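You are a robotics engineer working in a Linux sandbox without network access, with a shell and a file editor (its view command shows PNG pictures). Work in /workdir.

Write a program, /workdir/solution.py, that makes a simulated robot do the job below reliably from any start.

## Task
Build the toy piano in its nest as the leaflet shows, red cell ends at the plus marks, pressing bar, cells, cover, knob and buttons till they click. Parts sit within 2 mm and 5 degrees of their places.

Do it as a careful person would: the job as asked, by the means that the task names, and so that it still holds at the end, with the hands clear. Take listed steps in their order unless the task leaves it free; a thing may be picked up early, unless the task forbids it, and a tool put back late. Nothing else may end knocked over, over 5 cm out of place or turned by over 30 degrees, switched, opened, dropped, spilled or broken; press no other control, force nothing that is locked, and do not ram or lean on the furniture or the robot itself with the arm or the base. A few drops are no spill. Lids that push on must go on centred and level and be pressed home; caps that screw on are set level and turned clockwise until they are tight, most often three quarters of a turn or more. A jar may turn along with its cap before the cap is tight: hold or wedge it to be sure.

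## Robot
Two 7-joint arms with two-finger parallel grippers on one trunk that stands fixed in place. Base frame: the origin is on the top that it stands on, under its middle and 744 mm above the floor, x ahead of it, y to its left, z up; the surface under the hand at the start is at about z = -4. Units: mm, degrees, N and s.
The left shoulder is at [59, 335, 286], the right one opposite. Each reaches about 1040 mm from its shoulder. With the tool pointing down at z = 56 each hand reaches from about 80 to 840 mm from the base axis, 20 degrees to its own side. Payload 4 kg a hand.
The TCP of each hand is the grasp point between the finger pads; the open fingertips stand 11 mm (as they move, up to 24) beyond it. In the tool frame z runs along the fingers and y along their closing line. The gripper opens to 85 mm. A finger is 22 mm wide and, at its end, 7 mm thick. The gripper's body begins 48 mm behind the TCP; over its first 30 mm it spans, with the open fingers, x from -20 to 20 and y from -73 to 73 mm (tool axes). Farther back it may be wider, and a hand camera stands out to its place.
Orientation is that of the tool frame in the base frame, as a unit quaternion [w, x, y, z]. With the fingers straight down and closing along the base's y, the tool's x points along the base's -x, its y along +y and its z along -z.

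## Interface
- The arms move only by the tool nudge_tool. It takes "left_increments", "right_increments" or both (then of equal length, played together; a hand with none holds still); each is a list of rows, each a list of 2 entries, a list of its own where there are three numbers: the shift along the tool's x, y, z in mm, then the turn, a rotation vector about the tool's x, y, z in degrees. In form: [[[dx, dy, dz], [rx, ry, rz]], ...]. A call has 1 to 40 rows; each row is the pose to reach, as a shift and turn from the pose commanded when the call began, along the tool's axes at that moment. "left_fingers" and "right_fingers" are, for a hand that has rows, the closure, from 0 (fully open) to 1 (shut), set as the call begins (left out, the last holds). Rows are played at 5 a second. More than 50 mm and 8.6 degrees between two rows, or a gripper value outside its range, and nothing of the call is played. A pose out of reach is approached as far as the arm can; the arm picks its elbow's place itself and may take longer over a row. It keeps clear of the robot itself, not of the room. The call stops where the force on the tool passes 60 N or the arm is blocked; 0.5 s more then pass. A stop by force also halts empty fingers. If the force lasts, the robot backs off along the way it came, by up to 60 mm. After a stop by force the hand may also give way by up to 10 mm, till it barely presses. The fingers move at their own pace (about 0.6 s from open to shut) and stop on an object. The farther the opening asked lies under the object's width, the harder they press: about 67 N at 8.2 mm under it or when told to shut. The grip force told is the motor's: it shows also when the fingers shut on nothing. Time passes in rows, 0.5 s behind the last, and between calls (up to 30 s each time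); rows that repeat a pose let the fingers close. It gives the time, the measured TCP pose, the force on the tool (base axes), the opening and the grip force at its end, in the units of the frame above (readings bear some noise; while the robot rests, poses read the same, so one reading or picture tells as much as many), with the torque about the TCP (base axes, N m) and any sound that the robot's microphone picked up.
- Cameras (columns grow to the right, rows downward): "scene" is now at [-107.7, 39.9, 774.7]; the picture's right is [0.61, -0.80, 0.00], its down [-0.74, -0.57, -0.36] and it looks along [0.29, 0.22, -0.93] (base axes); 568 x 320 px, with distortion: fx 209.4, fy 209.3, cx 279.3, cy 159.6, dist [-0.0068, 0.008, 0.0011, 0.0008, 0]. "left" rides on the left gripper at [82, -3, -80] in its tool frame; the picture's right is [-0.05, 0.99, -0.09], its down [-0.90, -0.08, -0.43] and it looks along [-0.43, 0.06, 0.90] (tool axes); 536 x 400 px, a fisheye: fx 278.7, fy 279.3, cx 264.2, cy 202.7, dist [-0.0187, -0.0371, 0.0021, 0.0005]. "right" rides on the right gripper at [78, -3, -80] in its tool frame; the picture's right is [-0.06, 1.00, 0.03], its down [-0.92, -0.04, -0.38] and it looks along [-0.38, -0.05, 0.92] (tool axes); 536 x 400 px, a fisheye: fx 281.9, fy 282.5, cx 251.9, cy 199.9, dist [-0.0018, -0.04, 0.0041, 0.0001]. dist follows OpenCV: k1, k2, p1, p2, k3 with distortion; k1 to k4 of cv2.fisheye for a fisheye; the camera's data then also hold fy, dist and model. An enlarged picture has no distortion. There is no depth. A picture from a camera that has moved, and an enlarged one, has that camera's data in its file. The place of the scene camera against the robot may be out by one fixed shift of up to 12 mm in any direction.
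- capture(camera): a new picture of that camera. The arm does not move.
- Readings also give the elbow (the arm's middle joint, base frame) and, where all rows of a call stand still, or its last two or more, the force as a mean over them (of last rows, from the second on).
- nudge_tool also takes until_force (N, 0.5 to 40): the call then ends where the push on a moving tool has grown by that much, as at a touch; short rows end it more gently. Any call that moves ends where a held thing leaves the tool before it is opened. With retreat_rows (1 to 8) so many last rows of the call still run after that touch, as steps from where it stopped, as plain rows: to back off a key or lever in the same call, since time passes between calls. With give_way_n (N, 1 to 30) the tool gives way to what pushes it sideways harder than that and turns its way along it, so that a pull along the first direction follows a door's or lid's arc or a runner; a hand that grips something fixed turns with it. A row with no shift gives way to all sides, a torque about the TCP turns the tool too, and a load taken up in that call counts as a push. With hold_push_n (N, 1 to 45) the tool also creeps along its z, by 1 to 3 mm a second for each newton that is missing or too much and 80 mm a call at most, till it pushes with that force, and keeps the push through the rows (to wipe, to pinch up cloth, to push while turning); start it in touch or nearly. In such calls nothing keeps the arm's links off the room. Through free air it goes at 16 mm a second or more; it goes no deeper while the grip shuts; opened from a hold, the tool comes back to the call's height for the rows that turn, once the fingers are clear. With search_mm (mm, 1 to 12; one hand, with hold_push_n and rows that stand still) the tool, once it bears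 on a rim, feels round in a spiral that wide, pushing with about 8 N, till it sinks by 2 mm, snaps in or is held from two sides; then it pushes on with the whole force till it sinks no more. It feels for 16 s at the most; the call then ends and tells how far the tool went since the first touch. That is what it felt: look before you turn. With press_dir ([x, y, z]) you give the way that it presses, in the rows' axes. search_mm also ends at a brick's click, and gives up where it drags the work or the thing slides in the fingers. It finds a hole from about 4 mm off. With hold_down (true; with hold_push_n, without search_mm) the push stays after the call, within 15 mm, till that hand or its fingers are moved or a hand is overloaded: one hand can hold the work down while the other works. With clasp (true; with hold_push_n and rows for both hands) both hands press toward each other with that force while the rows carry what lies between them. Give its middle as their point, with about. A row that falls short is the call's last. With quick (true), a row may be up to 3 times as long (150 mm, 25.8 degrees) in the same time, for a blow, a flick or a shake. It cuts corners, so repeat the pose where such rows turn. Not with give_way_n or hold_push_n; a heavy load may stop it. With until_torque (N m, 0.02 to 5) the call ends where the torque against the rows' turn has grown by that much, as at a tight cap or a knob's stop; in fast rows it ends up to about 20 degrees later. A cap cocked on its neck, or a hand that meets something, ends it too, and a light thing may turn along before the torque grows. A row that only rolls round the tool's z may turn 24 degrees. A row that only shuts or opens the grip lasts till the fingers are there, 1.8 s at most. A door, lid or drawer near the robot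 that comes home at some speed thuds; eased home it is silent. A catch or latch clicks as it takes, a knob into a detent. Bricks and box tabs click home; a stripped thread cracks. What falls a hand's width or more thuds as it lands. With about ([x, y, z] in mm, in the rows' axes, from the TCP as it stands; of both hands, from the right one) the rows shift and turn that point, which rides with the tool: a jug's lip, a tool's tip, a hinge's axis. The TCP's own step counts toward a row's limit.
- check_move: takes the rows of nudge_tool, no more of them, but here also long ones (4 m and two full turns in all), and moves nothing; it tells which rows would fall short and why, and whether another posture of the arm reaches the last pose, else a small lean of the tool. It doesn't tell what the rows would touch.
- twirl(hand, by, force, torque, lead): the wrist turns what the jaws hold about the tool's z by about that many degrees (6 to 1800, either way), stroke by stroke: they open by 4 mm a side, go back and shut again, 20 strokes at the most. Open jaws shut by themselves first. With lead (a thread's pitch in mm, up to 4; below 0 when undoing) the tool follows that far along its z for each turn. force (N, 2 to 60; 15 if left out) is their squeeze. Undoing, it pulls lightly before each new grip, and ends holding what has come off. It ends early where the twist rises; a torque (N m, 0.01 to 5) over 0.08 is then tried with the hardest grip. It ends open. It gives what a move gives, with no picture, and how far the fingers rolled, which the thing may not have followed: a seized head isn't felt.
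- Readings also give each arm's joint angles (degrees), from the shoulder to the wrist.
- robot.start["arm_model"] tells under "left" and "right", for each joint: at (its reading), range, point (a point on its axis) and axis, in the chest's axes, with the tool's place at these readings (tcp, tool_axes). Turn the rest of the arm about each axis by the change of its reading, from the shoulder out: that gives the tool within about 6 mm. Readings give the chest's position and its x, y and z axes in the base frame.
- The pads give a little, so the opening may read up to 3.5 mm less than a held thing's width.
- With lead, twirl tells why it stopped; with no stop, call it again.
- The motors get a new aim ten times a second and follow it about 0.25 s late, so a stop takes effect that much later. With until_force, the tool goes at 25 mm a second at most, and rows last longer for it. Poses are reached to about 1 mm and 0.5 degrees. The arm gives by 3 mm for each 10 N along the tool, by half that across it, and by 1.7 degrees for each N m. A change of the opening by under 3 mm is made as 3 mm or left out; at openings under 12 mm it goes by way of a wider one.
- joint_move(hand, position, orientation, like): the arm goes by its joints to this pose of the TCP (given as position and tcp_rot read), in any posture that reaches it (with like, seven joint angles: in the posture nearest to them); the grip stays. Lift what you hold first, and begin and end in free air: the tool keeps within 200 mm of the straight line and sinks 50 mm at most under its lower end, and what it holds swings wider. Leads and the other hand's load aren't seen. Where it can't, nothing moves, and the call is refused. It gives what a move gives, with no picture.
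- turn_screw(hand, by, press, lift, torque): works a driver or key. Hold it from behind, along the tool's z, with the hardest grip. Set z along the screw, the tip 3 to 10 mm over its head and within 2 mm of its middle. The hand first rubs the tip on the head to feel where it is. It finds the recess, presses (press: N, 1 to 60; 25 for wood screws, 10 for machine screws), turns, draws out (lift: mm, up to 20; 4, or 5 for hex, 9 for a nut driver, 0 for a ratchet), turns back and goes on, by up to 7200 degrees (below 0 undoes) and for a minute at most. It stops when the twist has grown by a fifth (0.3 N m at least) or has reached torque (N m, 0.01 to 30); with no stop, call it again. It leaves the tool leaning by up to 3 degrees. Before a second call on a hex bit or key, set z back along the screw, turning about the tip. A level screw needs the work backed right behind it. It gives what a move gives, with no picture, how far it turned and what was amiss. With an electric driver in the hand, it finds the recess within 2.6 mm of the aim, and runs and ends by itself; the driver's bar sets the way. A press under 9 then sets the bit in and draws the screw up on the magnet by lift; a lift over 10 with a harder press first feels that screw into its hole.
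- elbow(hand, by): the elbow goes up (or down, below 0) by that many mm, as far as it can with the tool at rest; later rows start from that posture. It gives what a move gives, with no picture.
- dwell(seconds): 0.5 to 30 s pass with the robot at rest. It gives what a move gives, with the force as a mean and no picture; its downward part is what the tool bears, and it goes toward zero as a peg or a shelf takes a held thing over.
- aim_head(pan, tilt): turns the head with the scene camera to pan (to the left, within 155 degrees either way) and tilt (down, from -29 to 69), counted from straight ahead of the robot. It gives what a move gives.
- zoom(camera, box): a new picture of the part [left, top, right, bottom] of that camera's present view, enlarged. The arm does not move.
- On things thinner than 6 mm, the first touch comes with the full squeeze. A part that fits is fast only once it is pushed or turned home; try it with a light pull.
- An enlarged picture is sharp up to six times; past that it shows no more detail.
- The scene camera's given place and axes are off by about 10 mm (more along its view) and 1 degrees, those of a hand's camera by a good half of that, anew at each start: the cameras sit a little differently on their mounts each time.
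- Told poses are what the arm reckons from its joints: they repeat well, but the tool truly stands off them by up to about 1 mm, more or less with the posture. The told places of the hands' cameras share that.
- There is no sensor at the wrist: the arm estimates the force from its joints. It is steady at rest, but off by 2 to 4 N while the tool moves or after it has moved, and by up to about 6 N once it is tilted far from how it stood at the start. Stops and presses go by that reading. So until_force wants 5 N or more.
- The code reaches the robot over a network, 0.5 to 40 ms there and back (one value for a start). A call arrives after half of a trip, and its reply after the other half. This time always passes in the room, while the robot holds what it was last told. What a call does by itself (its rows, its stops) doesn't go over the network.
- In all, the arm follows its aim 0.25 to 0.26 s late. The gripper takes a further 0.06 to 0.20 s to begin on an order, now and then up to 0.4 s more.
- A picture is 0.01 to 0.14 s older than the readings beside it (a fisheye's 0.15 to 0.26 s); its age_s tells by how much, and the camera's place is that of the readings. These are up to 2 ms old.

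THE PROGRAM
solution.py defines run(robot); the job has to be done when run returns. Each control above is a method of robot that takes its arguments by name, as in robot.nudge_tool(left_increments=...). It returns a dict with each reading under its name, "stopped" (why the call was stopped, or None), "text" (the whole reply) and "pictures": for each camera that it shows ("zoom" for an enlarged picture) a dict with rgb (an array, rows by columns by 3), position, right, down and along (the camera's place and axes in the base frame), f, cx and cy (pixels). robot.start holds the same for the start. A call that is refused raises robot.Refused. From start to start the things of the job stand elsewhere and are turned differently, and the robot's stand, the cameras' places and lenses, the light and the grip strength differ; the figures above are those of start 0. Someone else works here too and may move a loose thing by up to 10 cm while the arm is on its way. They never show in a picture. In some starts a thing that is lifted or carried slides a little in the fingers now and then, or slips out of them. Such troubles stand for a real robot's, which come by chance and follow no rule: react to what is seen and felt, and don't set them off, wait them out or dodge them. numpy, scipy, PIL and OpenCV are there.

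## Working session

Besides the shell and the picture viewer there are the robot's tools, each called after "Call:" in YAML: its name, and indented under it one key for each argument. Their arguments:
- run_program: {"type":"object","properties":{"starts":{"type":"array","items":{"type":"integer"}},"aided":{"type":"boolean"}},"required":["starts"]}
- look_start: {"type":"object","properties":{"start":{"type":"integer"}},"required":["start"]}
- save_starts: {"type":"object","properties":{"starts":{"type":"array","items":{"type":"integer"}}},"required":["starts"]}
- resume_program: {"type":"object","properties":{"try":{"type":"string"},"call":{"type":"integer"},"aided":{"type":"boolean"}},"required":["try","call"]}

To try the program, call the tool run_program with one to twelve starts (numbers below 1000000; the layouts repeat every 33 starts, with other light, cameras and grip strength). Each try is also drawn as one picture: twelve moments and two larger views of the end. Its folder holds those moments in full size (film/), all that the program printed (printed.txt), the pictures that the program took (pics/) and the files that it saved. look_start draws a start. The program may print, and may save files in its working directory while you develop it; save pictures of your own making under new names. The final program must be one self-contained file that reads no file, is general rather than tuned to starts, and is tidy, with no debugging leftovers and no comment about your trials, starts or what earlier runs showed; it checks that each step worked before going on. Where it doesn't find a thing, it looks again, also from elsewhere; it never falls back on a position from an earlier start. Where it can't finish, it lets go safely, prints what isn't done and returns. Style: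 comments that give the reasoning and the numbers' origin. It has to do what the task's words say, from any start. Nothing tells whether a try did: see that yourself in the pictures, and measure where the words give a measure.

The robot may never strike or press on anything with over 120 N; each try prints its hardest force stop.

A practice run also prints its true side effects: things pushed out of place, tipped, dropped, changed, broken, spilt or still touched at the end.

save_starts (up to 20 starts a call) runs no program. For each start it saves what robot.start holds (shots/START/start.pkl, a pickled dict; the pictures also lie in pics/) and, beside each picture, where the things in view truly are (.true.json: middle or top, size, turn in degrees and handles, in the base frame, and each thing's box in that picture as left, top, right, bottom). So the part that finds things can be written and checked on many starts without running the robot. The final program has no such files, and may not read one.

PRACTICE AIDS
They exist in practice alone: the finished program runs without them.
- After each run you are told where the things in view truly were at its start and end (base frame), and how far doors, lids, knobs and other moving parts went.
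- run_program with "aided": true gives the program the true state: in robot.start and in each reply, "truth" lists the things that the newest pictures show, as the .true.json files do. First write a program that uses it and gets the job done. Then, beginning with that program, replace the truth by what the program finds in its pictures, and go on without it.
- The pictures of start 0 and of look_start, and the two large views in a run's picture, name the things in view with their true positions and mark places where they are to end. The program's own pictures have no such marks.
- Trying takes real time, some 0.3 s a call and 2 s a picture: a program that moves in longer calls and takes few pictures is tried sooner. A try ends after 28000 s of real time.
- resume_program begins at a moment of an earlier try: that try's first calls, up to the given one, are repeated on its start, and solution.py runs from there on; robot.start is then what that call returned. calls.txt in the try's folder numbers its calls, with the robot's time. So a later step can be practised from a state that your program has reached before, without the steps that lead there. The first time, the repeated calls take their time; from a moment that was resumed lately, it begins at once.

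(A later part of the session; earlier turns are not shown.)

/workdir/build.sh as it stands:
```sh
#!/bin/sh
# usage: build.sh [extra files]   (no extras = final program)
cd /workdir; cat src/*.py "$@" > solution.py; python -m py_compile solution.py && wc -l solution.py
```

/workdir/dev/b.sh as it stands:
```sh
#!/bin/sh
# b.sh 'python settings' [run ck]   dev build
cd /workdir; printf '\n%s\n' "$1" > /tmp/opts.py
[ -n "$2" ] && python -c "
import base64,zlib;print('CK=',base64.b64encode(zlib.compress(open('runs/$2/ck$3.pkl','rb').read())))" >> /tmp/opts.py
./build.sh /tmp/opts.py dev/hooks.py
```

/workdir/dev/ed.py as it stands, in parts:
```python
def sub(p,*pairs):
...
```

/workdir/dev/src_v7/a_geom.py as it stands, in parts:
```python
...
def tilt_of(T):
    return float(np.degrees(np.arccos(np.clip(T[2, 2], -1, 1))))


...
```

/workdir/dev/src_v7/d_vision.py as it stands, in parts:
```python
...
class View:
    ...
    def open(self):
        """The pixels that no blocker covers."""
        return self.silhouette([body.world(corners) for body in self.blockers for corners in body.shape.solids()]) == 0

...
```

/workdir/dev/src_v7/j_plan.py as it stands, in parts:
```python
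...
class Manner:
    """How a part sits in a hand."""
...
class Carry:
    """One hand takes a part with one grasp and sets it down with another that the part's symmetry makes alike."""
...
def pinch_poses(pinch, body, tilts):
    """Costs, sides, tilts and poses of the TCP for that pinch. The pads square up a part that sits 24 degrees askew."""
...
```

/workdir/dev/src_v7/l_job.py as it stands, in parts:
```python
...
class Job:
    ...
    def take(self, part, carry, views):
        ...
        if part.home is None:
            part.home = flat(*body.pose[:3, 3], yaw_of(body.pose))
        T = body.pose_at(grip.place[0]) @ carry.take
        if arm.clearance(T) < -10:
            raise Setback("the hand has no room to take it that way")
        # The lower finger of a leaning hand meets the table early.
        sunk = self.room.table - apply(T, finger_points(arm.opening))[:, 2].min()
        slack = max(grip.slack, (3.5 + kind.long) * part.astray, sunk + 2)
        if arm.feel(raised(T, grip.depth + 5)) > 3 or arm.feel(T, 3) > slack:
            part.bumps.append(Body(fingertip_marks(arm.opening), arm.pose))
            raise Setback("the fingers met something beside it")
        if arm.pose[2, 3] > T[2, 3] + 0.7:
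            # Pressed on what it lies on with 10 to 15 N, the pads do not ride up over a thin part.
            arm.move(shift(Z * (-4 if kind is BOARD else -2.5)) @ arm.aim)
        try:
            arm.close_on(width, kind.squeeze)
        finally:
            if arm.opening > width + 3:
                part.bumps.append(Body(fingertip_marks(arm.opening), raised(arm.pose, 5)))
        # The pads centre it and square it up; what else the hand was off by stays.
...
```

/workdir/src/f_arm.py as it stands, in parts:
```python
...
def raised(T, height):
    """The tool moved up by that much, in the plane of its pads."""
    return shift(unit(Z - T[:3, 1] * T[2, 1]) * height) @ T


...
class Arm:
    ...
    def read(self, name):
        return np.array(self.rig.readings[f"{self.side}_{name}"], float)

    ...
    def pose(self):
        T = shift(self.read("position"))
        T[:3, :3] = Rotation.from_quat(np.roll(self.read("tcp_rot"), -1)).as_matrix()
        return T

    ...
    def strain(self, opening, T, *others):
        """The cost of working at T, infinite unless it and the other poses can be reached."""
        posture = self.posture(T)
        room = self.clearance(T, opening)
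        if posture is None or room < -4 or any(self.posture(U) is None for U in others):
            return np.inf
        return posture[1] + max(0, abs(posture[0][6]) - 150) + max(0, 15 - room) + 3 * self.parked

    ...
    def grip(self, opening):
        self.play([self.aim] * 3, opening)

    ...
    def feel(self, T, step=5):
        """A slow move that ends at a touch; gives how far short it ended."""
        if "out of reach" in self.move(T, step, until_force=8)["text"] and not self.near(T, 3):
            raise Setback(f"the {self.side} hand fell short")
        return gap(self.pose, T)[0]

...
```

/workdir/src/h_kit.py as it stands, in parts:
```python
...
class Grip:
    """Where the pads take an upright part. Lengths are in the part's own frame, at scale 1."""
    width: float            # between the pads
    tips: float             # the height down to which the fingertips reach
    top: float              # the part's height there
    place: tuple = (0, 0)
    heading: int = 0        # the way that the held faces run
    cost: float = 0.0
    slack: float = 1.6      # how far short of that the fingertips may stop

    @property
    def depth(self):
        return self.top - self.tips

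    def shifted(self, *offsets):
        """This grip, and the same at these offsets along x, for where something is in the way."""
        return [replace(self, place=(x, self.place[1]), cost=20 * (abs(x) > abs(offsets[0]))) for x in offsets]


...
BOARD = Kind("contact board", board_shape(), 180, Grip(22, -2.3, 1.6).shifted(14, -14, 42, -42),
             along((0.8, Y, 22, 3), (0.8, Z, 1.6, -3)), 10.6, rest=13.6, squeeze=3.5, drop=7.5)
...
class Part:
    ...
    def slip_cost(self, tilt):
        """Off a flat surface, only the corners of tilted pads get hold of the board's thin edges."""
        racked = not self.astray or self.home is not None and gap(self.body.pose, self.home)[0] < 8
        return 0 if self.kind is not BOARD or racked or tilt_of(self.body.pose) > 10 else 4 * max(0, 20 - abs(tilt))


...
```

```bash
cd /workdir; sed -n 135,295p src/j_plan.py; dev/b.sh 'UPTO=1; TRIES=3; FALL=("contact board",262,-191,100)' 089_start347 69
```

```text
@dataclass
class Carry:
    """One hand takes a part with one grasp and sets it down with another that the part's symmetry makes alike."""
    cost: float
    manner: Manner
    take: np.ndarray
    leave: np.ndarray
    spare: float = TAKE_GAP


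def best_carry(start, end, failures):
    """The cheapest manner that both sets of holds share; one that has failed costs more each time, and so does its arm."""
    carries = [Carry(start[manner][0] + end[manner][0] + sum(20 * (other == manner) + 8 * (other.arm is manner.arm) for other in failures),
                     manner, start[manner][1], end[manner][1]) for manner in start if manner in end]
    return min(carries, key=lambda carry: carry.cost, default=Carry(np.inf, None, None, None))


def pinch_poses(pinch, body, tilts):
    """Costs, sides, tilts and poses of the TCP for that pinch. The pads square up a part that sits 24 degrees askew."""
    frame = body.pose_at(pinch.place[0])
    line = frame[:3, :3] @ pinch.line
    heading, slope = np.degrees([np.arctan2(line[1], line[0]), np.arcsin(np.clip(line[2], -1, 1))])
    for side, tilt, askew in itertools.product((90, -90), tilts, span(24, 8)):
        lean = slope - askew * np.copysign(1, slope)
        # Leaning more than the part does is a last resort, to keep off a wall.
        excess = max(0, -8 - askew, askew - np.clip(abs(slope), 8, 16))
        # Leaning farther, the knuckles would come down to the height of the base's pins.
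        if abs(lean) < 36:
            cost = lean ** 2 / 30 + tilt ** 2 / 60 + max(1.3, pinch.width / 16) * abs(askew) + 12 * excess
            yield (cost + abs(pinch.place[0]) / 2, side, tilt,
                   shift(apply(frame, np.array(pinch.place) * body.scale)) @ turn(unit(np.cross(line, Z)) * lean)
                   @ hand_pose(heading + side, tilt) @ shift(Z * (pinch.reach - fingertip(pinch.width))))


def stands_up(grasp):
    """Whether the hand can set the part upright on the table with this grasp."""
    return grasp[2, 2] < -0.6 and abs(grasp[2, 1]) < 0.45


def between_fins(pinches, body, piano):
    """The pinches of a long part that lies on the base, slid so that every other one is between two fins."""
    slide = round((body.local(piano.world((KEY_X[4], -45, 0)))[0] + 7) % 14 - 7)
    return [replace(pinch, place=(pinch.place[0] + slide, *pinch.place[1:])) for pinch in pinches]


def threaded(pinch, T, piano):
    """The cost, pose and spare opening that get the fingers in between the piano's parts best, for that pinch at about T."""
    options, width = [], pinch.width * piano.scale
    for slide in span(pinch.play, 1):
        U = T @ shift(X * slide)
        shut = tightness(U, width, piano)
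        options += [(max(shut, tightness(U, width + spare, piano)) + 1.5 * abs(slide) + 3 * (TAKE_GAP - spare), U, spare)
                    for spare in (TAKE_GAP, TAKE_GAP / 2)]
    return min(options, key=lambda option: option[0])


def best_pinch(arms, part, pinches, hindrance, piano=None):
    """How to pick up a part that lies anyhow, in or at the piano if that is given.

    hindrance(T, *openings) gives the cost of what else is in the way.
    """
    best = Carry(np.inf, None, None, None)
    poses = [(pinch, *pose) for pinch in pinches for pose in pinch_poses(pinch, part.body, (0, 20, 45))]
    for pinch, cost, side, tilt, T in sorted(poses, key=lambda pose: pose[1]):
        if cost > best.cost:
            break
        tight, T, spare = threaded(pinch, T, piano) if piano else (0, T, TAKE_GAP)
        width, grasp = pinch.width * part.body.scale, inv(part.body.pose_at(pinch.place[0])) @ T
        cost += tight + hindrance(T, width, width + spare) + DETOUR * (not stands_up(grasp)) + part.slip_cost(tilt)
        for arm in arms:
            manner = Manner(arm, pinch, side, tilt)
            failed = sum(other.grip == pinch for other in part.failures) + part.failures.count(manner)
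            carry = Carry(cost + arm.strain(width + spare, T, raised(T, 70)) + 15 * failed, manner, grasp, grasp, spare)
            best = min(best, carry, key=lambda carry: carry.cost)
    return best


def carry_askew(arm, T):
    """Brings a long part to above T, turned by 30 degrees on the way, unless it has to turn farther anyhow.

    Should it fall, it then comes to lie across the base's walls and rail, not in a groove too narrow for the fingers.
    """
    here, there = arm.aloft(arm.aim), arm.aloft(T)
    ways = [(0, [])]
    for yaw, share in itertools.product((30, -30, 20, -20), (0, 0.1, 0.2)):
        poses = [U @ arm.load.pose @ turn(Z * yaw) @ inv(arm.load.pose) for U in (blend(here, there, share), there)]
        poses = [U for U in poses if arm.strain(arm.opening, U) < 40 and arm.clearance(U, load=arm.load) > 10]
        if gap(here, there)[1] < 90:
            ways.append((50 * share + sum(arm.strain(arm.opening, U) - 40 - 2 * abs(yaw) for U in poses), poses))
    for U in min(ways, key=lambda way: way[0])[1]:
        arm.travel(U)


def carry_round(arm, T, piano):
    """Brings a part that belongs in the piano's back half to behind T, round the piano.

    Should it fall, it then does not come to lie among the cells' clips, where the fingers hardly fit.
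    """
    here, there = piano.local(arm.aim[:3, 3]), piano.local(T[:3, 3])
    for x in (np.clip(here[0], -160, 160), there[0]):
        U = arm.aloft(shift(piano.world((x, 108, there[2])) - T[:3, 3]) @ T)
        if arm.strain(arm.opening, U) < 40 and arm.clearance(U, load=arm.load) > 10:
            arm.travel(U)


def beyond_end(arm, bar):
    """The cost and pose for the backs of shut fingers to stand 10 mm off the bar's end on their side, 2 mm clear of the leaflet."""
    sheet, options = arm.room.leaflet, []
    outward = bar.pose[:3, 0] * -arm.sign * np.sign(bar.pose[:3, 0] @ sheet[:3, 0])
    for side, askew, tilt in itertools.product((90, -90), span(20, 10), (0, 15, 30, 40)):
        T = shift(bar.middle + outward * (122 * bar.scale + 17) - Z * 2.5) @ bearing_pose(yaw_of(bar.pose) + side + askew, tilt)
        _, y, z = apply(inv(sheet) @ T, finger_points(0)).T
        T = shift(sheet[:3, 1] * min(0, np.min(0.577 * z - y) - 2)) @ T
        options.append((tilt + 2 * abs(askew) + arm.strain(0, T, shift(Z * 70) @ T, shift(sheet[:3, 1] * -45) @ T), T))
    return min(options, key=lambda option: option[0])


def room_between(balls, others):
    return np.min(np.linalg.norm(balls[:, None, :3] - others[:, :3], axis=2) - balls[:, 3:] - others[:, 3])


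def braces(arm, T, piano):
    """Poses in which the other hand's shut fingers bear on the key bar, the closest to that arm's hand at T first."""
    helper, options = arm.other, []
    taken = np.vstack([arm.balls(U, 30) for U in (T, shift(Z * 25) @ T)])
    for x, heading, tilt in itertools.product(span(100, 20), range(0, 360, 20), (20, 35, 50)):
        U = shift(piano.world((x, 0, 33.6))) @ bearing_pose(heading, tilt)
        way = (U, U @ shift(Z * -90))
        # Each hand comes from its own side.
        if U[1, 2] * arm.sign > 0.25 and all(room_between(taken, helper.balls(V, 0)) > 8 for V in way):
            options.append((gap(U, T)[0] + tilt / 2 + sum(helper.strain(0, V) for V in way), U))
    return [U for cost, U in sorted(options, key=lambda option: option[0]) if cost < np.inf]


def meeting(giver, kind):
    """Where the hands can meet in the air so that the other one takes the load from its top side.

    Gives the giver's pose, the taker's pinch and its grasp, or None.
    """
    taker, load = giver.other, giver.load
    own, grasps = giver.balls(np.eye(4)), []
    for pinch in kind.pinches:
        for cost, _, _, grasp in pinch_poses(pinch, Body(kind.laid, np.eye(4), load.scale), (0, 20)):
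            room = room_between(own, taker.balls(load.pose @ grasp, pinch.width + MEET_GAP))
            if room > 5:
                grasps.append((cost + 3 * max(0, 15 - room) + gap(load.pose @ grasp, np.eye(4))[0] / 2, pinch, grasp))
    options = [(np.inf, None)]
    places = [(280, 0), (360, 0), (440, 0), (360, 120), (360, -120)]
    for (cost, pinch, grasp), place, lean, spin in itertools.product(
            sorted(grasps, key=lambda option: option[0])[:6], places, (45, 70, 90), range(0, 360, 30)):
        T = shift(*place, giver.room.table + 200) @ turn(X * -giver.sign * lean) @ hand_pose(spin, 0)
        U = T @ load.pose @ grasp
        # Each hand comes from its own side. The limp strip must not stand on end.
        if U[1, 2] * giver.sign > 0.4 and U[2, 2] < 0.3:
            for arm, V in ((giver, T), (taker, U)):
                drawn_back = V @ shift(Z * -90)
                cost += arm.strain(WIDE, V, drawn_back) + 3 * max(0, 50 - arm.clearance(drawn_back, WIDE))
            options.append((cost + 100 * kind.long * abs((T @ load.pose)[2, 0]), (T, pinch, grasp)))
    return min(options, key=lambda option: option[0])[1]


3115 solution.py
```

Call:
resume_program:
  try: "087_start347"
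  call: 87

```text
start 347: the program ran to its end; ended at 334 s after 48 calls; force stops 0; side effects: none; picture: runs/090_start347/film.png
truly, at the start (base frame, mm): contact board middle [436.0, -183.0, 9.0], turned 96.0 degrees; dome strip middle [487.0, -171.0, 10.0], turned -81.0 degrees; red piano key middle [380.0, 159.0, 5.0], turned -84.0 degrees; orange piano key middle [216.0, 179.0, 5.0], turned 12.0 degrees; yellow piano key middle [559.0, 137.0, 1.0], turned -162.0 degrees; green piano key middle [421.0, 58.0, 5.0], turned -171.0 degrees; teal piano key middle [344.0, 237.0, 5.0], turned -77.0 degrees; blue piano key middle [294.0, 309.0, 1.0], turned 116.0 degrees; purple piano key middle [232.0, 18.0, 5.0], turned 99.0 degrees; pink piano key middle [238.0, 72.0, 5.0], turned 91.0 degrees; large speaker middle [684.0, -473.0, 1.0], turned -34.0 degrees; key bar middle [536.0, -172.0, 12.0], turned -89.0 degrees; dry cell middle [484.0, -350.0, 8.0], turned -100.0 degrees; dry cell middle [487.0, -471.0, 8.0], turned -92.0 degrees; dry cell middle [469.0, -542.0, 8.0], turned 98.0 degrees; piano cover middle [284.0, -498.0, 18.0], turned -80.0 degrees
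truly, at the end (base frame, mm): contact board middle [262.0, -187.0, 10.0], turned -81.0 degrees; dome strip middle [487.0, -171.0, 10.0], turned -81.0 degrees; red piano key middle [380.0, 159.0, 5.0], turned -84.0 degrees; orange piano key middle [216.0, 179.0, 5.0], turned 12.0 degrees; yellow piano key middle [559.0, 137.0, 1.0], turned -162.0 degrees; green piano key middle [421.0, 58.0, 5.0], turned -171.0 degrees; teal piano key middle [344.0, 237.0, 5.0], turned -77.0 degrees; blue piano key middle [294.0, 309.0, 1.0], turned 116.0 degrees; purple piano key middle [232.0, 18.0, 5.0], turned 99.0 degrees; pink piano key middle [238.0, 72.0, 5.0], turned 91.0 degrees; large speaker middle [684.0, -473.0, 1.0], turned -34.0 degrees; key bar middle [536.0, -172.0, 12.0], turned -89.0 degrees; dry cell middle [484.0, -350.0, 8.0], turned -100.0 degrees; dry cell middle [487.0, -471.0, 8.0], turned -92.0 degrees; dry cell middle [469.0, -542.0, 8.0], turned 98.0 degrees; piano cover middle [284.0, -498.0, 18.0], turned -80.0 degrees
contact board: the fingers closed to 18.7 mm with 0 N on a part 22.4 mm wide
contact board: the fingers closed to 18.7 mm with 0 N on a part 22.4 mm wide
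contact board: the fingers closed to 19.1 mm with 2 N on a part 22.4 mm wide
Stopped, as enough. Not fitted: contact board, dome strip, red key, orange key, yellow key, green key, teal key, blue key, purple key, pink key, key bar, speaker, cell 1, cell 2, cell 3, cover, purple knob, red button, yellow button, green button.
```

```bash
cd /workdir; grep -E "PLAN|FALLEN|SETBACK|take|PARTS" runs/090_start347/dev.txt | grep -v "fit#\|view" | sed 's/ q \[.*//' | cut -c1-230; grep -n "def base_shape" -A48 src/c_models.py
```

```text
 213.5 PARTS ['contact board', 'dome strip', 'red key', 'orange key', 'yellow key', 'green key', 'teal key', 'blue key', 'purple key', 'pink key', 'key bar', 'speaker', 'cell 1', 'cell 2', 'cell 3', 'cover', 'purple knob', 'red bu
 227.6 FALLEN #4 contact board [2, 1, 0] sc 0.92 n 1417 [ 260.9 -185.4   10.1] up [0.   0.35 0.94] cpu 7 []
 227.6 PLAN contact board [ 260.9 -185.4   10.1] tilt 21 left Pinch [9.  0.  0.8] 22 90 0 27 sp8 loc [ -5. -60.   5.] yaw 180 sl -0 lean 5 
 242.3    c78 nudge l fly<travel<take 17  p [264.8, -175.3, 76.0] F [-0.2, 2.4, 2.6] o 30.8 0.1
 244.1    c79 nudge l move<feel<take 6 {'until_force': 8.0} p [263.0, -175.6, 57.1] F [-1.3, 2.4, 1.9] o 30.8 0.0
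 245.8    c81 nudge l move<feel<take 5 {'until_force': 8.0} p [262.5, -176.4, 46.6] F [-0.2, 2.6, 0.7] o 30.8 0.0
 247.9    c82 nudge l move<feel<take 8 {'until_force': 8.0} p [261.2, -176.4, 31.2] F [-0.2, 1.8, 2.6] o 30.8 0.0
 249.3    c83 nudge l grip<close_on<take 3  p [260.6, -177.0, 32.1] F [-1.4, 0.7, 4.7] o 18.7 0.2
 249.3 SETBACK contact board: the fingers closed to 18.7 mm with 0 N on a part 22.4 mm wide
 261.9 FALLEN #12 contact board [6, 5, 4] sc 0.90 n 1416 [ 261.45 -185.73   10.02] up [0.   0.35 0.94] cpu 7 []
 261.9 PLAN contact board [ 261.45 -185.73   10.02] tilt 21 left Pinch [10.   0.   0.8] 22 90 0 28 sp8 loc [ -4. -59.   5.] yaw 180 sl 0 lean 5 
 276.6    c92 nudge l fly<travel<take 17  p [265.3, -174.5, 75.9] F [1.8, 0.9, 2.7] o 30.8 0.0
 278.4    c93 nudge l move<feel<take 6 {'until_force': 8.0} p [262.6, -175.4, 57.0] F [1.6, 2.7, 1.3] o 30.8 0.1
 280.1    c95 nudge l move<feel<take 5 {'until_force': 8.0} p [263.2, -176.0, 46.3] F [0.2, 2.9, 0.3] o 30.8 0.0
 282.3    c96 nudge l move<feel<take 8 {'until_force': 8.0} p [261.6, -175.9, 31.4] F [0.0, 2.1, 1.7] o 30.8 0.0
 283.6    c97 nudge l grip<close_on<take 3  p [260.5, -176.8, 32.2] F [-2.1, 0.4, 4.7] o 18.7 0.4
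 283.6 SETBACK contact board: the fingers closed to 18.7 mm with 0 N on a part 22.4 mm wide
 296.2 FALLEN #20 contact board [10, 9, 8] sc 0.92 n 1414 [ 261.5  -186.23    9.85] up [0.   0.35 0.94] cpu 8 []
 296.2 PLAN contact board [ 261.5  -186.23    9.85] tilt 20 left Pinch [-18.    0.    0.8] 22 90 0 32 sp8 loc [ -4. -59.   5.] yaw 180 sl -0 lean 4 
 311.3    c106 nudge l fly<travel<take 17  p [269.5, -203.4, 74.9] F [-0.6, 1.5, 2.0] o 30.8 0.0
 313.0    c107 nudge l move<feel<take 6 {'until_force': 8.0} p [268.0, -203.7, 57.3] F [-0.1, 2.1, 3.3] o 30.8 0.0
 314.8    c109 nudge l move<feel<take 5 {'until_force': 8.0} p [268.4, -204.5, 45.7] F [-0.1, 3.3, 1.9] o 30.8 0.0
 316.7    c110 nudge l move<feel<take 7 {'until_force': 8.0} p [267.3, -204.5, 31.2] F [0.4, 0.1, 1.5] o 30.8 0.1
 318.8    c111 nudge l grip<close_on<take 3  p [265.7, -205.6, 32.4] F [-3.1, -0.6, 3.5] o 19.1 1.8
 318.8 SETBACK contact board: the fingers closed to 19.1 mm with 2 N on a part 22.4 mm wide
 321.2 SETBACK Stopped, as enough. Not fitted: contact board, dome strip, red key, orange key, yellow key, green key, teal key, blue key, purple key, pink key, key bar, speaker, cell 1, cell 2, cell 3, cover, purple knob, red butt
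14:def base_shape():
15-    s = Shape()
16-
17-    def blade(x, y, w, length, top):
18-        s.box((x - w, y - length, 0), (x + w, y + length, top - 2), edges=False)
19-        s.line((x, y - length, top), (x, y + length, top))
20-        for a in (-1, 1):
21-            s.line((x + a * w, y - length, 0), (x + a * w, y + length, 0), X * a, -Z)
22-            for b in (-1, 1):
23-                s.line((x + a * w, y + b * length, 0), (x + a * w, y + b * length, top - 2), X * a, Y * b)
24-
25-    s.box((-108, -5.9, 0), (108, 5.9, 12.8), step=3)
26-    for x in KEY_X:
27-        s.pin(x, 0, 12.8, 25.05, 1.97, 1, 1.8)
28-    for x in np.arange(-112, 113, 28):
29-        blade(x, -45, 0.6, 4, 19.7)
30-    for x in (-100, -56, 0, 56, 100):
31-        s.box((x - 1.9, -82, 0), (x + 1.9, -62, 2.05))
32-    for g in (-1, 1):
33-        s.pin(g * 56, -72, 2, 12.65, 1.97, 1, 1.8)
34-        for x, y, r, shoulder, tip in ((116, 0, 5, 25.6, 33.1), (118, -26, 4, 14.85, 22.05),
35-                                       (118, 66, 4, 14.85, 22.05)):
36-            s.drum((g * x, y, 0), r, shoulder)
37-            s.circle((g * x, y, shoulder), r, 90, 0)
38-            s.pin(g * x, y, shoulder, tip, 1.97, 1, 2)
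39-    for x in (-63, -9, 45, 99):
40-        blade(x, 41, 1, 5, 16.1)
41-    for middle, g in itertools.product(CELL_X, (-1, 1)):
42-        x = middle + g * 18
43-        s.box((x - 2, 33.4, 0), (x + 2, 48.6, 3.8))
44-        s.box((x - 2, 31.35, 0), (x + 2, 33.4, 12.1))
45-        s.box((x - 2, 48.6, 0), (x + 2, 50.65, 12.1))
46-        # Only the stroke that plus and minus share: which is which is read from their colour.
47-        s.outline([(middle + g * MARK_X + a * 4.9, MARK_Y + b, 0) for a, b in ((1, 1), (-1, 1), (-1, -1), (1, -1))])
48-    s.circle((-96, 39, 6), 22.8, 90, 0)
49-    s.circle((-96, 39, 6), 21.3, 90, 180)
50-    s.circle((-96, 39, 0), 22.8, -90, 0)
51-    for lo, hi in (((-128, -99), (-125.3, 75)), ((125.3, -99), (128, 75)),
52-                   ((-128, -99), (128, -96.6)), ((-128, 72.6), (128, 75))):
53-        s.box(lo + (0,), hi + (16.2,), edges=False)
54-    # The nest's rim and plate.
55-    for lo, hi in (((-133.5, -104.5), (-128, 80.5)), ((128, -104.5), (133.5, 80.5)),
56-                   ((-128, -104.5), (128, -99)), ((-128, 75), (128, 80.5))):
57-        s.box(lo + (-2,), hi + (8,), edges=False)
58-    s.box((-128, -99, -10), (128, 75, -0.3), edges=False)
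59-    s.box((-147, -120, -10), (147, 95, -2), edges=False)
60-    return s
61-
62-
```

```bash
cd /workdir; python3 - <<'E'
exec(open('/workdir/dev/ed.py').read())
sub('l_job.py', """        if arm.feel(raised(T, grip.depth + 5)) > 3 or arm.feel(T, 3) > slack:
""", """        # Where the thin board lies askew between the pads, they have to get past its lower edge as well.
        deeper = abs(body.pose[:3, 1] @ T[:3, 2]) * width / 2 * (kind is BOARD)
        if arm.feel(raised(T, grip.depth + 5)) > 3 or arm.feel(raised(T, -deeper), 3) > slack + deeper:
""", "        if arm.pose[2, 3] > T[2, 3] + 0.7:", "        if arm.pose[2, 3] > T[2, 3] - deeper + 0.7:")
E
dev/b.sh 'UPTO=1; TRIES=5; FALL=("contact board",262,-191,100)' 089_start347 69
```

```text
3117 solution.py
```

Call:
resume_program:
  try: "087_start347"
  call: 87

```text
start 347: the program ran to its end; ended at 416 s after 82 calls; force stops 0; side effects: none; picture: runs/091_start347/film.png
truly, at the start (base frame, mm): contact board middle [436.0, -183.0, 9.0], turned 96.0 degrees; dome strip middle [487.0, -171.0, 10.0], turned -81.0 degrees; red piano key middle [380.0, 159.0, 5.0], turned -84.0 degrees; orange piano key middle [216.0, 179.0, 5.0], turned 12.0 degrees; yellow piano key middle [559.0, 137.0, 1.0], turned -162.0 degrees; green piano key middle [421.0, 58.0, 5.0], turned -171.0 degrees; teal piano key middle [344.0, 237.0, 5.0], turned -77.0 degrees; blue piano key middle [294.0, 309.0, 1.0], turned 116.0 degrees; purple piano key middle [232.0, 18.0, 5.0], turned 99.0 degrees; pink piano key middle [238.0, 72.0, 5.0], turned 91.0 degrees; large speaker middle [684.0, -473.0, 1.0], turned -34.0 degrees; key bar middle [536.0, -172.0, 12.0], turned -89.0 degrees;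 dry cell middle [484.0, -350.0, 8.0], turned -100.0 degrees; dry cell middle [487.0, -471.0, 8.0], turned -92.0 degrees; dry cell middle [469.0, -542.0, 8.0], turned 98.0 degrees; piano cover middle [284.0, -498.0, 18.0], turned -80.0 degrees
truly, at the end (base frame, mm): contact board middle [262.0, -193.0, 10.0], turned -81.0 degrees; dome strip middle [487.0, -171.0, 10.0], turned -81.0 degrees; red piano key middle [380.0, 159.0, 5.0], turned -84.0 degrees; orange piano key middle [216.0, 179.0, 5.0], turned 12.0 degrees; yellow piano key middle [559.0, 137.0, 1.0], turned -162.0 degrees; green piano key middle [421.0, 58.0, 5.0], turned -171.0 degrees; teal piano key middle [344.0, 237.0, 5.0], turned -77.0 degrees; blue piano key middle [294.0, 309.0, 1.0], turned 116.0 degrees; purple piano key middle [232.0, 18.0, 5.0], turned 99.0 degrees; pink piano key middle [238.0, 72.0, 5.0], turned 91.0 degrees; large speaker middle [684.0, -473.0, 1.0], turned -34.0 degrees; key bar middle [536.0, -172.0, 12.0], turned -89.0 degrees; dry cell middle [484.0, -350.0, 8.0], turned -100.0 degrees; dry cell middle [487.0, -471.0, 8.0], turned -92.0 degrees; dry cell middle [469.0, -542.0, 8.0], turned 98.0 degrees; piano cover middle [284.0, -498.0, 18.0], turned -80.0 degrees
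contact board: it slipped out of the fingers
contact board: it slipped out of the fingers
contact board: it slipped out of the fingers
contact board: it is not where it was thought to be
contact board: the fingers met something beside it
Stopped, as enough. Not fitted: contact board, dome strip, red key, orange key, yellow key, green key, teal key, blue key, purple key, pink key, key bar, speaker, cell 1, cell 2, cell 3, cover, purple knob, red button, yellow button, green button.
```

```bash
cd /workdir; grep -E "PLAN|FALLEN|SETBACK|take|try_lift" runs/091_start347/dev.txt | grep -v "fit#\|view" | sed 's/ q \[.*//' | cut -c1-170 | head -34
```

```text
 227.5 FALLEN #4 contact board [2, 1, 0] sc 0.91 n 1416 [ 260.94 -185.39   10.16] up [0.   0.35 0.94] cpu 8 []
 227.5 PLAN contact board [ 260.94 -185.39   10.16] tilt 21 left Pinch [9.  0.  0.8] 22 90 0 27 sp8 loc [ -5. -59.   5.] yaw 180 sl 0 lean 5 
 242.6    c78 nudge l fly<travel<take 17  p [264.3, -175.3, 76.2] F [-1.0, 0.8, 1.8] o 30.8 0.1
 244.4    c79 nudge l move<feel<take 6 {'until_force': 8.0} p [263.4, -175.3, 57.0] F [-2.0, 2.8, 1.7] o 30.8 0.0
 246.1    c81 nudge l move<feel<take 5 {'until_force': 8.0} p [262.2, -177.0, 46.3] F [-0.8, 2.2, 0.6] o 30.8 0.0
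 248.5    c82 nudge l move<feel<take 9 {'until_force': 8.0} p [261.2, -176.7, 30.2] F [0.5, 2.9, 6.2] o 30.8 0.2
 249.6    c83 nudge l move<take<advance 3  p [263.3, -176.4, 29.0] F [2.4, 5.2, 11.6] o 31.6 1.2
 250.9    c84 nudge l grip<close_on<take 3  p [261.4, -178.0, 31.0] F [-2.1, 5.8, 14.2] o 19.5 18.1
 252.8    c85 nudge l move<ease<try_lift 3  p [260.2, -178.5, 32.2] F [-0.7, 1.8, 1.5] o 19.1 0.0
 252.8 SETBACK contact board: it slipped out of the fingers
 265.4 FALLEN #12 contact board [6, 5, 4] sc 0.92 n 1433 [ 261.77 -187.86   10.31] up [0.   0.35 0.94] cpu 8 []
 265.4 PLAN contact board [ 261.77 -187.86   10.31] tilt 21 left Pinch [12.   0.   0.8] 22 90 0 29 sp8 loc [ -2. -59.   5.] yaw 180 sl 0 lean 5 
 281.0    c94 nudge l fly<travel<take 17  p [264.8, -175.4, 75.9] F [0.5, 2.6, 1.8] o 30.8 0.0
 282.7    c95 nudge l move<feel<take 6 {'until_force': 8.0} p [263.5, -174.8, 56.9] F [1.0, 1.5, 1.8] o 30.8 0.1
 284.5    c97 nudge l move<feel<take 5 {'until_force': 8.0} p [262.6, -175.6, 46.3] F [2.0, 1.2, 2.0] o 30.8 0.1
 286.8    c98 nudge l move<feel<take 9 {'until_force': 8.0} p [261.5, -176.5, 29.9] F [-0.2, 1.3, 4.3] o 30.8 0.3
 287.9    c99 nudge l move<take<advance 3  p [263.3, -176.2, 29.0] F [1.0, 4.5, 10.7] o 31.6 1.1
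 289.6    c100 nudge l grip<close_on<take 3  p [261.4, -177.8, 31.2] F [-1.0, 1.7, 12.6] o 19.5 17.8
 290.9    c101 nudge l move<try_lift<advance 6  p [260.7, -176.2, 33.1] F [-0.5, 1.3, 1.3] o 19.5 0.5
 290.9 SETBACK contact board: it slipped out of the fingers
 303.6 FALLEN #20 contact board [10, 9, 8] sc 0.93 n 1420 [ 262.03 -189.47   10.08] up [0.   0.35 0.94] cpu 8 []
 303.6 PLAN contact board [ 262.03 -189.47   10.08] tilt 21 left Pinch [13.   0.   0.8] 22 90 0 29 sp8 loc [ -1. -59.   5.] yaw 180 sl 0 lean 5 
 319.0    c110 nudge l fly<travel<take 17  p [265.1, -175.5, 75.9] F [-0.7, 2.3, 2.7] o 30.8 0.1
 320.8    c111 nudge l move<feel<take 6 {'until_force': 8.0} p [263.4, -175.1, 56.9] F [1.6, 2.5, 1.1] o 30.8 0.1
 322.6    c113 nudge l move<feel<take 5 {'until_force': 8.0} p [263.0, -176.4, 45.9] F [-0.9, 0.7, 1.9] o 30.8 0.1
 324.7    c114 nudge l move<feel<take 8 {'until_force': 8.0} p [262.1, -176.4, 30.1] F [-1.3, 1.3, 7.1] o 30.8 0.0
 325.8    c115 nudge l move<take<advance 3  p [263.9, -176.1, 29.5] F [0.1, 4.8, 11.8] o 31.2 1.4
 327.5    c116 nudge l grip<close_on<take 3  p [261.6, -177.2, 30.9] F [-2.2, 4.5, 13.3] o 19.9 17.0
 329.2    c117 nudge l move<try_lift<advance 6  p [261.1, -176.7, 32.7] F [-2.3, 0.5, 1.9] o 18.7 1.4
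 334.3 SETBACK contact board: it slipped out of the fingers
 351.2 FALLEN #31 contact board [15, 14, 13] sc 0.00 n 828 [ 422.96 -179.43   10.69] up [-0.05  0.95 -0.32] cpu 3 []
 351.2 SETBACK contact board: it is not where it was thought to be
 372.6 FALLEN #36 contact board [19, 18, 17] sc 0.93 n 1434 [ 262.47 -191.65   10.28] up [0.   0.35 0.94] cpu 8 []
 372.6 PLAN contact board [ 262.47 -191.65   10.28] tilt 20 right Grip [-14   0] 22 0 13 110 sp8 loc [  2. -59.   5.] yaw 180 sl -24 lean 20 
```

```bash
cd /workdir; python3 - <<'E'
exec(open('/workdir/dev/ed.py').read())
sub('h_kit.py', "tilt_of(self.body.pose) > 10 else", "tilt_of(self.body.pose) > 30 else")
sub('j_plan.py', """        for arm in arms:
            manner = Manner(arm, pinch, side, tilt)
            failed = sum(other.grip == pinch for other in part.failures) + part.failures.count(manner)
            carry = Carry(cost + arm.strain(width + spare, T, raised(T, 70)) + 15 * failed, manner, grasp, grasp, spare)
""", """        for arm in arms:
            manner = Manner(arm, pinch, side, tilt)
            failed = sum(manner.likeness(other) for other in part.failures)
            carry = Carry(cost + arm.strain(width + spare, T, raised(T, 70)) + 10 * failed, manner, grasp, grasp, spare)
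""", """    heading: int
    tilt: int

""", """    heading: int
    tilt: int

    def likeness(self, other):
        \"\"\"From 0 to 3, how much this pinch has in common with another manner.\"\"\"
        if not isinstance(other.grip, Pinch) or other.grip.width != self.grip.width:
            return 0
        same_spot = other.grip.line == self.grip.line and np.linalg.norm(np.subtract(other.grip.place, self.grip.place)) < 7
        return same_spot + (other.tilt == self.tilt) * (1 + (same_spot and other.heading == self.heading and other.arm is self.arm))

""")
E
dev/b.sh 'UPTO=1; TRIES=5; FALL=("contact board",262,-191,100)' 089_start347 69
```

```text
3124 solution.py
```

Call:
resume_program:
  try: "087_start347"
  call: 87

```text
start 347: the program ran to its end; ended at 425 s after 81 calls; force stops 0; side effects: none; picture: runs/092_start347/film.png
truly, at the start (base frame, mm): contact board middle [436.0, -183.0, 9.0], turned 96.0 degrees; dome strip middle [487.0, -171.0, 10.0], turned -81.0 degrees; red piano key middle [380.0, 159.0, 5.0], turned -84.0 degrees; orange piano key middle [216.0, 179.0, 5.0], turned 12.0 degrees; yellow piano key middle [559.0, 137.0, 1.0], turned -162.0 degrees; green piano key middle [421.0, 58.0, 5.0], turned -171.0 degrees; teal piano key middle [344.0, 237.0, 5.0], turned -77.0 degrees; blue piano key middle [294.0, 309.0, 1.0], turned 116.0 degrees; purple piano key middle [232.0, 18.0, 5.0], turned 99.0 degrees; pink piano key middle [238.0, 72.0, 5.0], turned 91.0 degrees; large speaker middle [684.0, -473.0, 1.0], turned -34.0 degrees; key bar middle [536.0, -172.0, 12.0], turned -89.0 degrees; dry cell middle [484.0, -350.0, 8.0], turned -100.0 degrees; dry cell middle [487.0, -471.0, 8.0],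 turned -92.0 degrees; dry cell middle [469.0, -542.0, 8.0], turned 98.0 degrees; piano cover middle [284.0, -498.0, 18.0], turned -80.0 degrees
truly, at the end (base frame, mm): contact board middle [261.0, -184.0, 10.0], turned -81.0 degrees; dome strip middle [487.0, -171.0, 10.0], turned -81.0 degrees; red piano key middle [380.0, 159.0, 5.0], turned -84.0 degrees; orange piano key middle [216.0, 179.0, 5.0], turned 12.0 degrees; yellow piano key middle [559.0, 137.0, 1.0], turned -162.0 degrees; green piano key middle [421.0, 58.0, 5.0], turned -171.0 degrees; teal piano key middle [344.0, 237.0, 5.0], turned -77.0 degrees; blue piano key middle [294.0, 309.0, 1.0], turned 116.0 degrees; purple piano key middle [232.0, 18.0, 5.0], turned 99.0 degrees; pink piano key middle [238.0, 72.0, 5.0], turned 91.0 degrees; large speaker middle [684.0, -473.0, 1.0], turned -34.0 degrees; key bar middle [536.0, -172.0, 12.0], turned -89.0 degrees; dry cell middle [484.0, -350.0, 8.0], turned -100.0 degrees; dry cell middle [487.0, -471.0, 8.0], turned -92.0 degrees; dry cell middle [469.0, -542.0, 8.0], turned 98.0 degrees; piano cover middle [284.0, -498.0, 18.0], turned -80.0 degrees
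contact board: the fingers met something beside it
contact board: the fingers met something beside it
contact board: it slipped out of the fingers
contact board: it is not where it was thought to be
contact board: the fingers met something beside it
Stopped, as enough. Not fitted: contact board, dome strip, red key, orange key, yellow key, green key, teal key, blue key, purple key, pink key, key bar, speaker, cell 1, cell 2, cell 3, cover, purple knob, red button, yellow button, green button.
```

```bash
cd /workdir; grep -E "PLAN|FALLEN|SETBACK|take|try_lift" runs/092_start347/dev.txt | grep -v "fit#\|view\|fly<" | sed 's/ q \[.*//' | cut -c1-170 | head -24; head -3 runs/087_start348/printed.txt; awk '$1>430 && $1<530 {printf "%s:%d:%s ", $1,$2,substr($4,1,1)}' runs/087_start348/calls.txt
```

```text
 227.3 FALLEN #4 contact board [2, 1, 0] sc 0.91 n 1416 [ 260.91 -185.44   10.12] up [0.   0.35 0.94] cpu 8 []
 227.3 PLAN contact board [ 260.91 -185.44   10.12] tilt 21 left Grip [17  0] 22 0 20 100 sp8 loc [ -5. -60.   5.] yaw 180 sl 38 lean 21 
 245.9    c79 nudge l move<feel<take 10 {'until_force': 8.0} p [277.9, -198.2, 49.3] F [0.1, 2.8, 1.0] o 30.8 0.0
 247.7    c81 nudge l move<feel<take 5 {'until_force': 8.0} p [274.4, -200.0, 39.7] F [-0.7, 2.3, 2.7] o 30.8 0.1
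 249.1    c82 nudge l move<feel<take 5 {'until_force': 8.0} p [273.9, -199.9, 36.3] F [-0.2, 3.1, 3.7] o 30.8 0.0
 249.1 SETBACK contact board: the fingers met something beside it
 262.2 FALLEN #12 contact board [6, 5, 4] sc 0.94 n 1451 [ 260.77 -185.52   10.44] up [0.   0.36 0.93] cpu 8 []
 262.2 PLAN contact board [ 260.77 -185.52   10.44] tilt 21 left Grip [-14   0] 22 0 20 112 sp8 loc [ -5. -60.   5.] yaw 180 sl -21 lean 21 
 281.0    c92 nudge l move<feel<take 10 {'until_force': 8.0} p [272.5, -166.8, 50.0] F [0.8, 3.9, 2.6] o 30.4 0.0
 282.8    c94 nudge l move<feel<take 5 {'until_force': 8.0} p [269.9, -168.0, 39.3] F [0.4, 1.6, 2.1] o 30.4 0.0
 284.2    c95 nudge l move<feel<take 5 {'until_force': 8.0} p [268.5, -169.1, 36.3] F [1.5, 1.4, 4.4] o 30.0 0.1
 284.2 SETBACK contact board: the fingers met something beside it
 297.2 FALLEN #20 contact board [10, 9, 8] sc 0.87 n 1415 [ 260.72 -185.62   10.12] up [0.   0.35 0.94] cpu 8 []
 297.2 PLAN contact board [ 260.72 -185.62   10.12] tilt 20 right Pinch [37.   0.   0.8] 22 90 20 102 sp8 loc [ -5. -60.   5.] yaw 180 sl -0 lean 4 
 329.4    c108 nudge r move<feel<take 6 {'until_force': 8.0} p [257.1, -140.2, 56.2] F [0.8, 0.4, 1.4] o 30.8 0.1
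 331.2    c110 nudge r move<feel<take 5 {'until_force': 8.0} p [256.8, -141.8, 45.3] F [0.4, 1.9, 2.3] o 30.8 0.1
 333.0    c111 nudge r move<feel<take 8 {'until_force': 8.0} p [256.5, -142.8, 33.8] F [1.4, -1.2, -0.2] o 30.8 0.0
 334.1    c112 nudge r move<take<advance 3  p [256.9, -142.4, 32.7] F [2.6, -4.1, 9.2] o 31.2 1.0
 335.6    c113 nudge r grip<close_on<take 3  p [255.8, -142.4, 32.9] F [0.8, -1.9, 8.2] o 21.4 6.6
 337.1    c114 nudge r move<try_lift<advance 6  p [256.6, -141.8, 38.3] F [0.3, -0.1, 0.3] o 25.4 1.3
 342.3 SETBACK contact board: it slipped out of the fingers
 363.4 FALLEN #31 contact board [15, 14, 13] sc 0.00 n 552 [ 368.   -157.79   10.37] up [-0.07 -0.88 -0.46] cpu 4 []
 363.4 SETBACK contact board: it is not where it was thought to be
 384.2 FALLEN #37 contact board [20, 19, 18] sc 0.94 n 1448 [ 261.25 -184.03   10.3 ] up [0.   0.34 0.94] cpu 8 []
cell 3: it slipped out of the fingers
cell 3: the fingers met something beside it
cell 3: the fingers met something beside it
431:754:z 432:757:n 433:759:n 434:759:z 435:761:n 436:763:n 437:764:n 438:768:n 439:772:n 440:775:n 441:778:n 442:779:n 443:779:z 444:779:z 445:781:n 446:781:z 447:781:z 448:783:n 449:785:n 450:786:n 451:788:n 452:790:n 453:791:n 454:795:n 455:795:z 456:799:n 457:801:n 458:801:z 459:802:n 460:804:n 461:806:n 462:809:n 463:811:n 464:815:n 465:817:n 466:818:n 467:818:z 468:818:z 469:820:n 470:820:z 471:820:z 472:822:n 473:824:n 474:825:n 475:827:n 476:828:n 477:832:n 478:835:n 479:835:z 480:839:n 481:841:n 482:841:z 483:843:n 484:844:n 485:846:n 486:850:n 487:853:n 488:856:n 489:858:n 490:859:n 491:861:n 492:866:n 493:871:n 494:871:z 495:873:n 496:875:e 497:877:n 498:877:z 499:879:n 500:879:z 501:894:n 502:896:n 503:896:z 504:897:n 505:899:n 506:900:n 507:902:n 508:905:n 509:905:z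 510:908:n 511:908:z 512:910:n 513:910:z 514:928:n 515:931:n 516:933:n 517:933:z 518:935:n 519:936:n 520:938:n 521:939:n 522:942:n 523:945:e 524:946:n 525:949:n 526:949:z 527:952:n 528:953:e 529:954:n 
```

```bash
cd /workdir; python3 - <<'E'
exec(open('/workdir/dev/ed.py').read())
sub('j_plan.py', "pinch_poses(pinch, part.body, (0, 20, 45))]", "pinch_poses(pinch, part.body, (0, 10, 20, 45))]")
E
dev/b.sh 'UPTO=1; TRIES=3; FALL=("contact board",262,-191,100)' 089_start347 69
```

```text
3124 solution.py
```

Call:
resume_program:
  try: "087_start347"
  call: 87

```text
start 347: the program ran to its end; ended at 350 s after 52 calls; force stops 0; side effects: none; picture: runs/093_start347/film.png
truly, at the start (base frame, mm): contact board middle [436.0, -183.0, 9.0], turned 96.0 degrees; dome strip middle [487.0, -171.0, 10.0], turned -81.0 degrees; red piano key middle [380.0, 159.0, 5.0], turned -84.0 degrees; orange piano key middle [216.0, 179.0, 5.0], turned 12.0 degrees; yellow piano key middle [559.0, 137.0, 1.0], turned -162.0 degrees; green piano key middle [421.0, 58.0, 5.0], turned -171.0 degrees; teal piano key middle [344.0, 237.0, 5.0], turned -77.0 degrees; blue piano key middle [294.0, 309.0, 1.0], turned 116.0 degrees; purple piano key middle [232.0, 18.0, 5.0], turned 99.0 degrees; pink piano key middle [238.0, 72.0, 5.0], turned 91.0 degrees; large speaker middle [684.0, -473.0, 1.0], turned -34.0 degrees; key bar middle [536.0, -172.0, 12.0], turned -89.0 degrees; dry cell middle [484.0, -350.0, 8.0], turned -100.0 degrees; dry cell middle [487.0, -471.0, 8.0], turned -92.0 degrees; dry cell middle [469.0, -542.0, 8.0], turned 98.0 degrees; piano cover middle [284.0, -498.0, 18.0], turned -80.0 degrees
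truly, at the end (base frame, mm): contact board middle [441.0, -184.0, 9.0], turned -84.0 degrees; dome strip middle [487.0, -171.0, 10.0], turned -81.0 degrees; red piano key middle [380.0, 159.0, 5.0], turned -84.0 degrees; orange piano key middle [216.0, 179.0, 5.0], turned 12.0 degrees; yellow piano key middle [559.0, 137.0, 1.0], turned -162.0 degrees; green piano key middle [421.0, 58.0, 5.0], turned -171.0 degrees; teal piano key middle [344.0, 237.0, 5.0], turned -77.0 degrees; blue piano key middle [294.0, 309.0, 1.0], turned 116.0 degrees; purple piano key middle [232.0, 18.0, 5.0], turned 99.0 degrees; pink piano key middle [238.0, 72.0, 5.0], turned 91.0 degrees; large speaker middle [684.0, -473.0, 1.0], turned -34.0 degrees; key bar middle [536.0, -172.0, 12.0], turned -89.0 degrees; dry cell middle [484.0, -350.0, 8.0], turned -100.0 degrees; dry cell middle [487.0, -471.0, 8.0], turned -92.0 degrees; dry cell middle [469.0, -542.0, 8.0], turned 98.0 degrees; piano cover middle [284.0, -498.0, 18.0], turned -80.0 degrees
contact board: the fingers met something beside it
contact board: the fingers met something beside it
Stopped, as enough. Not fitted: contact board, dome strip, red key, orange key, yellow key, green key, teal key, blue key, purple key, pink key, key bar, speaker, cell 1, cell 2, cell 3, cover, purple knob, red button, yellow button, green button.
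```

```bash
cd /workdir; grep -E "PLAN|FALLEN|SETBACK|take|try_lift" runs/093_start347/dev.txt | grep -v "fit#\|view\|fly<" | sed 's/ q \[.*//' | cut -c1-170 | head -24; dev/b.sh 'UPTO=15; SEATED=14; TRIES=4; FALL=("cell 3",422,309,76)' 089_start348 63
```

```text
 227.3 FALLEN #4 contact board [2, 1, 0] sc 0.91 n 1417 [ 260.93 -185.46   10.18] up [0.   0.35 0.94] cpu 8 []
 227.3 PLAN contact board [ 260.93 -185.46   10.18] tilt 21 left Grip [17  0] 22 0 20 98 sp8 loc [ -5. -60.   5.] yaw 180 sl 38 lean 21 
 245.9    c79 nudge l move<feel<take 10 {'until_force': 8.0} p [277.4, -198.1, 50.1] F [-0.2, 3.0, 1.0] o 30.8 0.0
 247.7    c81 nudge l move<feel<take 5 {'until_force': 8.0} p [274.4, -199.5, 39.2] F [-0.7, 2.4, 2.3] o 30.8 0.0
 249.1    c82 nudge l move<feel<take 5 {'until_force': 8.0} p [273.9, -199.5, 36.5] F [0.8, 2.7, 3.7] o 30.8 0.0
 249.1 SETBACK contact board: the fingers met something beside it
 262.1 FALLEN #12 contact board [6, 5, 4] sc 0.94 n 1456 [ 260.97 -185.33   10.43] up [0.   0.35 0.94] cpu 8 []
 262.1 PLAN contact board [ 260.97 -185.33   10.43] tilt 21 left Grip [-14   0] 22 0 20 112 sp8 loc [ -5. -59.   5.] yaw 180 sl -21 lean 21 
 281.4    c92 nudge l move<feel<take 10 {'until_force': 8.0} p [272.6, -166.4, 49.2] F [1.2, 2.9, 2.0] o 30.8 0.1
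 283.2    c94 nudge l move<feel<take 5 {'until_force': 8.0} p [268.9, -167.8, 39.2] F [1.7, 1.8, 2.4] o 30.8 0.1
 284.6    c95 nudge l move<feel<take 5 {'until_force': 8.0} p [268.5, -168.2, 36.4] F [2.3, 1.2, 3.6] o 30.8 0.0
 284.6 SETBACK contact board: the fingers met something beside it
 297.7 FALLEN #20 contact board [10, 9, 8] sc 0.92 n 1428 [ 260.83 -185.36   10.29] up [0.   0.35 0.94] cpu 8 []
 297.7 PLAN contact board [ 260.83 -185.36   10.29] tilt 21 left Pinch [37.   0.   0.8] 22 90 10 83 sp8 loc [ -5. -60.   5.] yaw 180 sl 0 lean 5 
 315.7    c105 nudge l move<feel<take 6 {'until_force': 8.0} p [258.0, -144.1, 57.2] F [1.7, 2.8, 4.2] o 30.4 0.1
 317.4    c107 nudge l move<feel<take 5 {'until_force': 8.0} p [257.0, -145.0, 46.1] F [1.5, 1.9, 2.3] o 30.4 0.0
 319.6    c108 nudge l move<feel<take 9 {'until_force': 8.0} p [256.0, -144.4, 31.7] F [-0.7, 3.0, 3.2] o 30.4 0.0
 320.7    c109 nudge l move<take<advance 3  p [257.2, -144.2, 31.2] F [0.1, 4.9, 8.3] o 30.8 0.3
 322.2    c110 nudge l grip<close_on<take 3  p [256.1, -145.0, 31.8] F [-2.0, 4.0, 10.5] o 21.4 17.4
 324.0    c111 nudge l move<try_lift<advance 6  p [255.8, -144.7, 36.7] F [-0.4, 1.8, 1.5] o 21.8 17.8
 337.1 SETBACK Stopped, as enough. Not fitted: contact board, dome strip, red key, orange key, yellow key, green key, teal key, blue key, purple key, pink key, key bar, s
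3124 solution.py
```

Call:
resume_program:
  try: "087_start348"
  call: 491

```text
start 348: the program ran to its end; ended at 1078 s after 69 calls; force stops 0; side effects: none; picture: runs/094_start348/film.png
truly, at the start (base frame, mm): contact board middle [502.0, 357.0, 9.0], turned 77.0 degrees; dome strip middle [551.0, 344.0, 10.0], turned -104.0 degrees; red piano key middle [742.0, 579.0, 2.0], turned 164.0 degrees; orange piano key middle [158.0, 423.0, 2.0], turned -43.0 degrees; yellow piano key middle [357.0, 692.0, 6.0], turned 168.0 degrees; green piano key middle [529.0, 586.0, 6.0], turned 90.0 degrees; teal piano key middle [510.0, 674.0, 6.0], turned -129.0 degrees; blue piano key middle [254.0, 705.0, 2.0], turned 144.0 degrees; purple piano key middle [544.0, 755.0, 6.0], turned 101.0 degrees; pink piano key middle [422.0, 776.0, 6.0], turned 102.0 degrees; large speaker middle [539.0, 83.0, 1.0], turned 57.0 degrees; key bar middle [592.0, 315.0, 12.0], turned 72.0 degrees; dry cell middle [360.0, 107.0, 11.0], turned 76.0 degrees; dry cell middle [372.0, 62.0, 8.0], turned -10.0 degrees; dry cell middle [321.0, -52.0, 11.0], turned 76.0 degrees; piano cover middle [187.0, 100.0, 17.0], turned 59.0 degrees
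truly, at the end (base frame, mm): contact board middle [320.0, 402.0, 8.0], turned -104.0 degrees; dome strip middle [320.0, 402.0, 13.0], turned 76.0 degrees; red piano key middle [367.0, 485.0, 24.0], turned -104.0 degrees; orange piano key middle [361.0, 460.0, 24.0], turned -104.0 degrees; yellow piano key middle [354.0, 434.0, 24.0], turned -104.0 degrees; green piano key middle [348.0, 409.0, 24.0], turned -104.0 degrees; teal piano key middle [341.0, 384.0, 24.0], turned -104.0 degrees; blue piano key middle [335.0, 358.0, 24.0], turned -104.0 degrees; purple piano key middle [329.0, 333.0, 24.0], turned -104.0 degrees; pink piano key middle [322.0, 308.0, 24.0], turned -104.0 degrees; large speaker middle [441.0, 464.0, 12.0], turned -139.0 degrees; key bar middle [385.0, 386.0, 33.0], turned 76.0 degrees; dry cell middle [430.0, 409.0, 17.0], turned -103.0 degrees; dry cell middle [418.0, 361.0, 16.0], turned -104.0 degrees; dry cell middle [422.0, 308.0, 12.0], turned -100.0 degrees; piano cover middle [107.0, 158.0, 17.0], turned 58.0 degrees
cell 3: the fingers met something beside it
cell 3: the fingers met something beside it
cell 3: the fingers met something beside it
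cell 3: the fingers met something beside it
Stopped, as enough. Not fitted: cell 3, cover, purple knob, red button, yellow button, green button.
```

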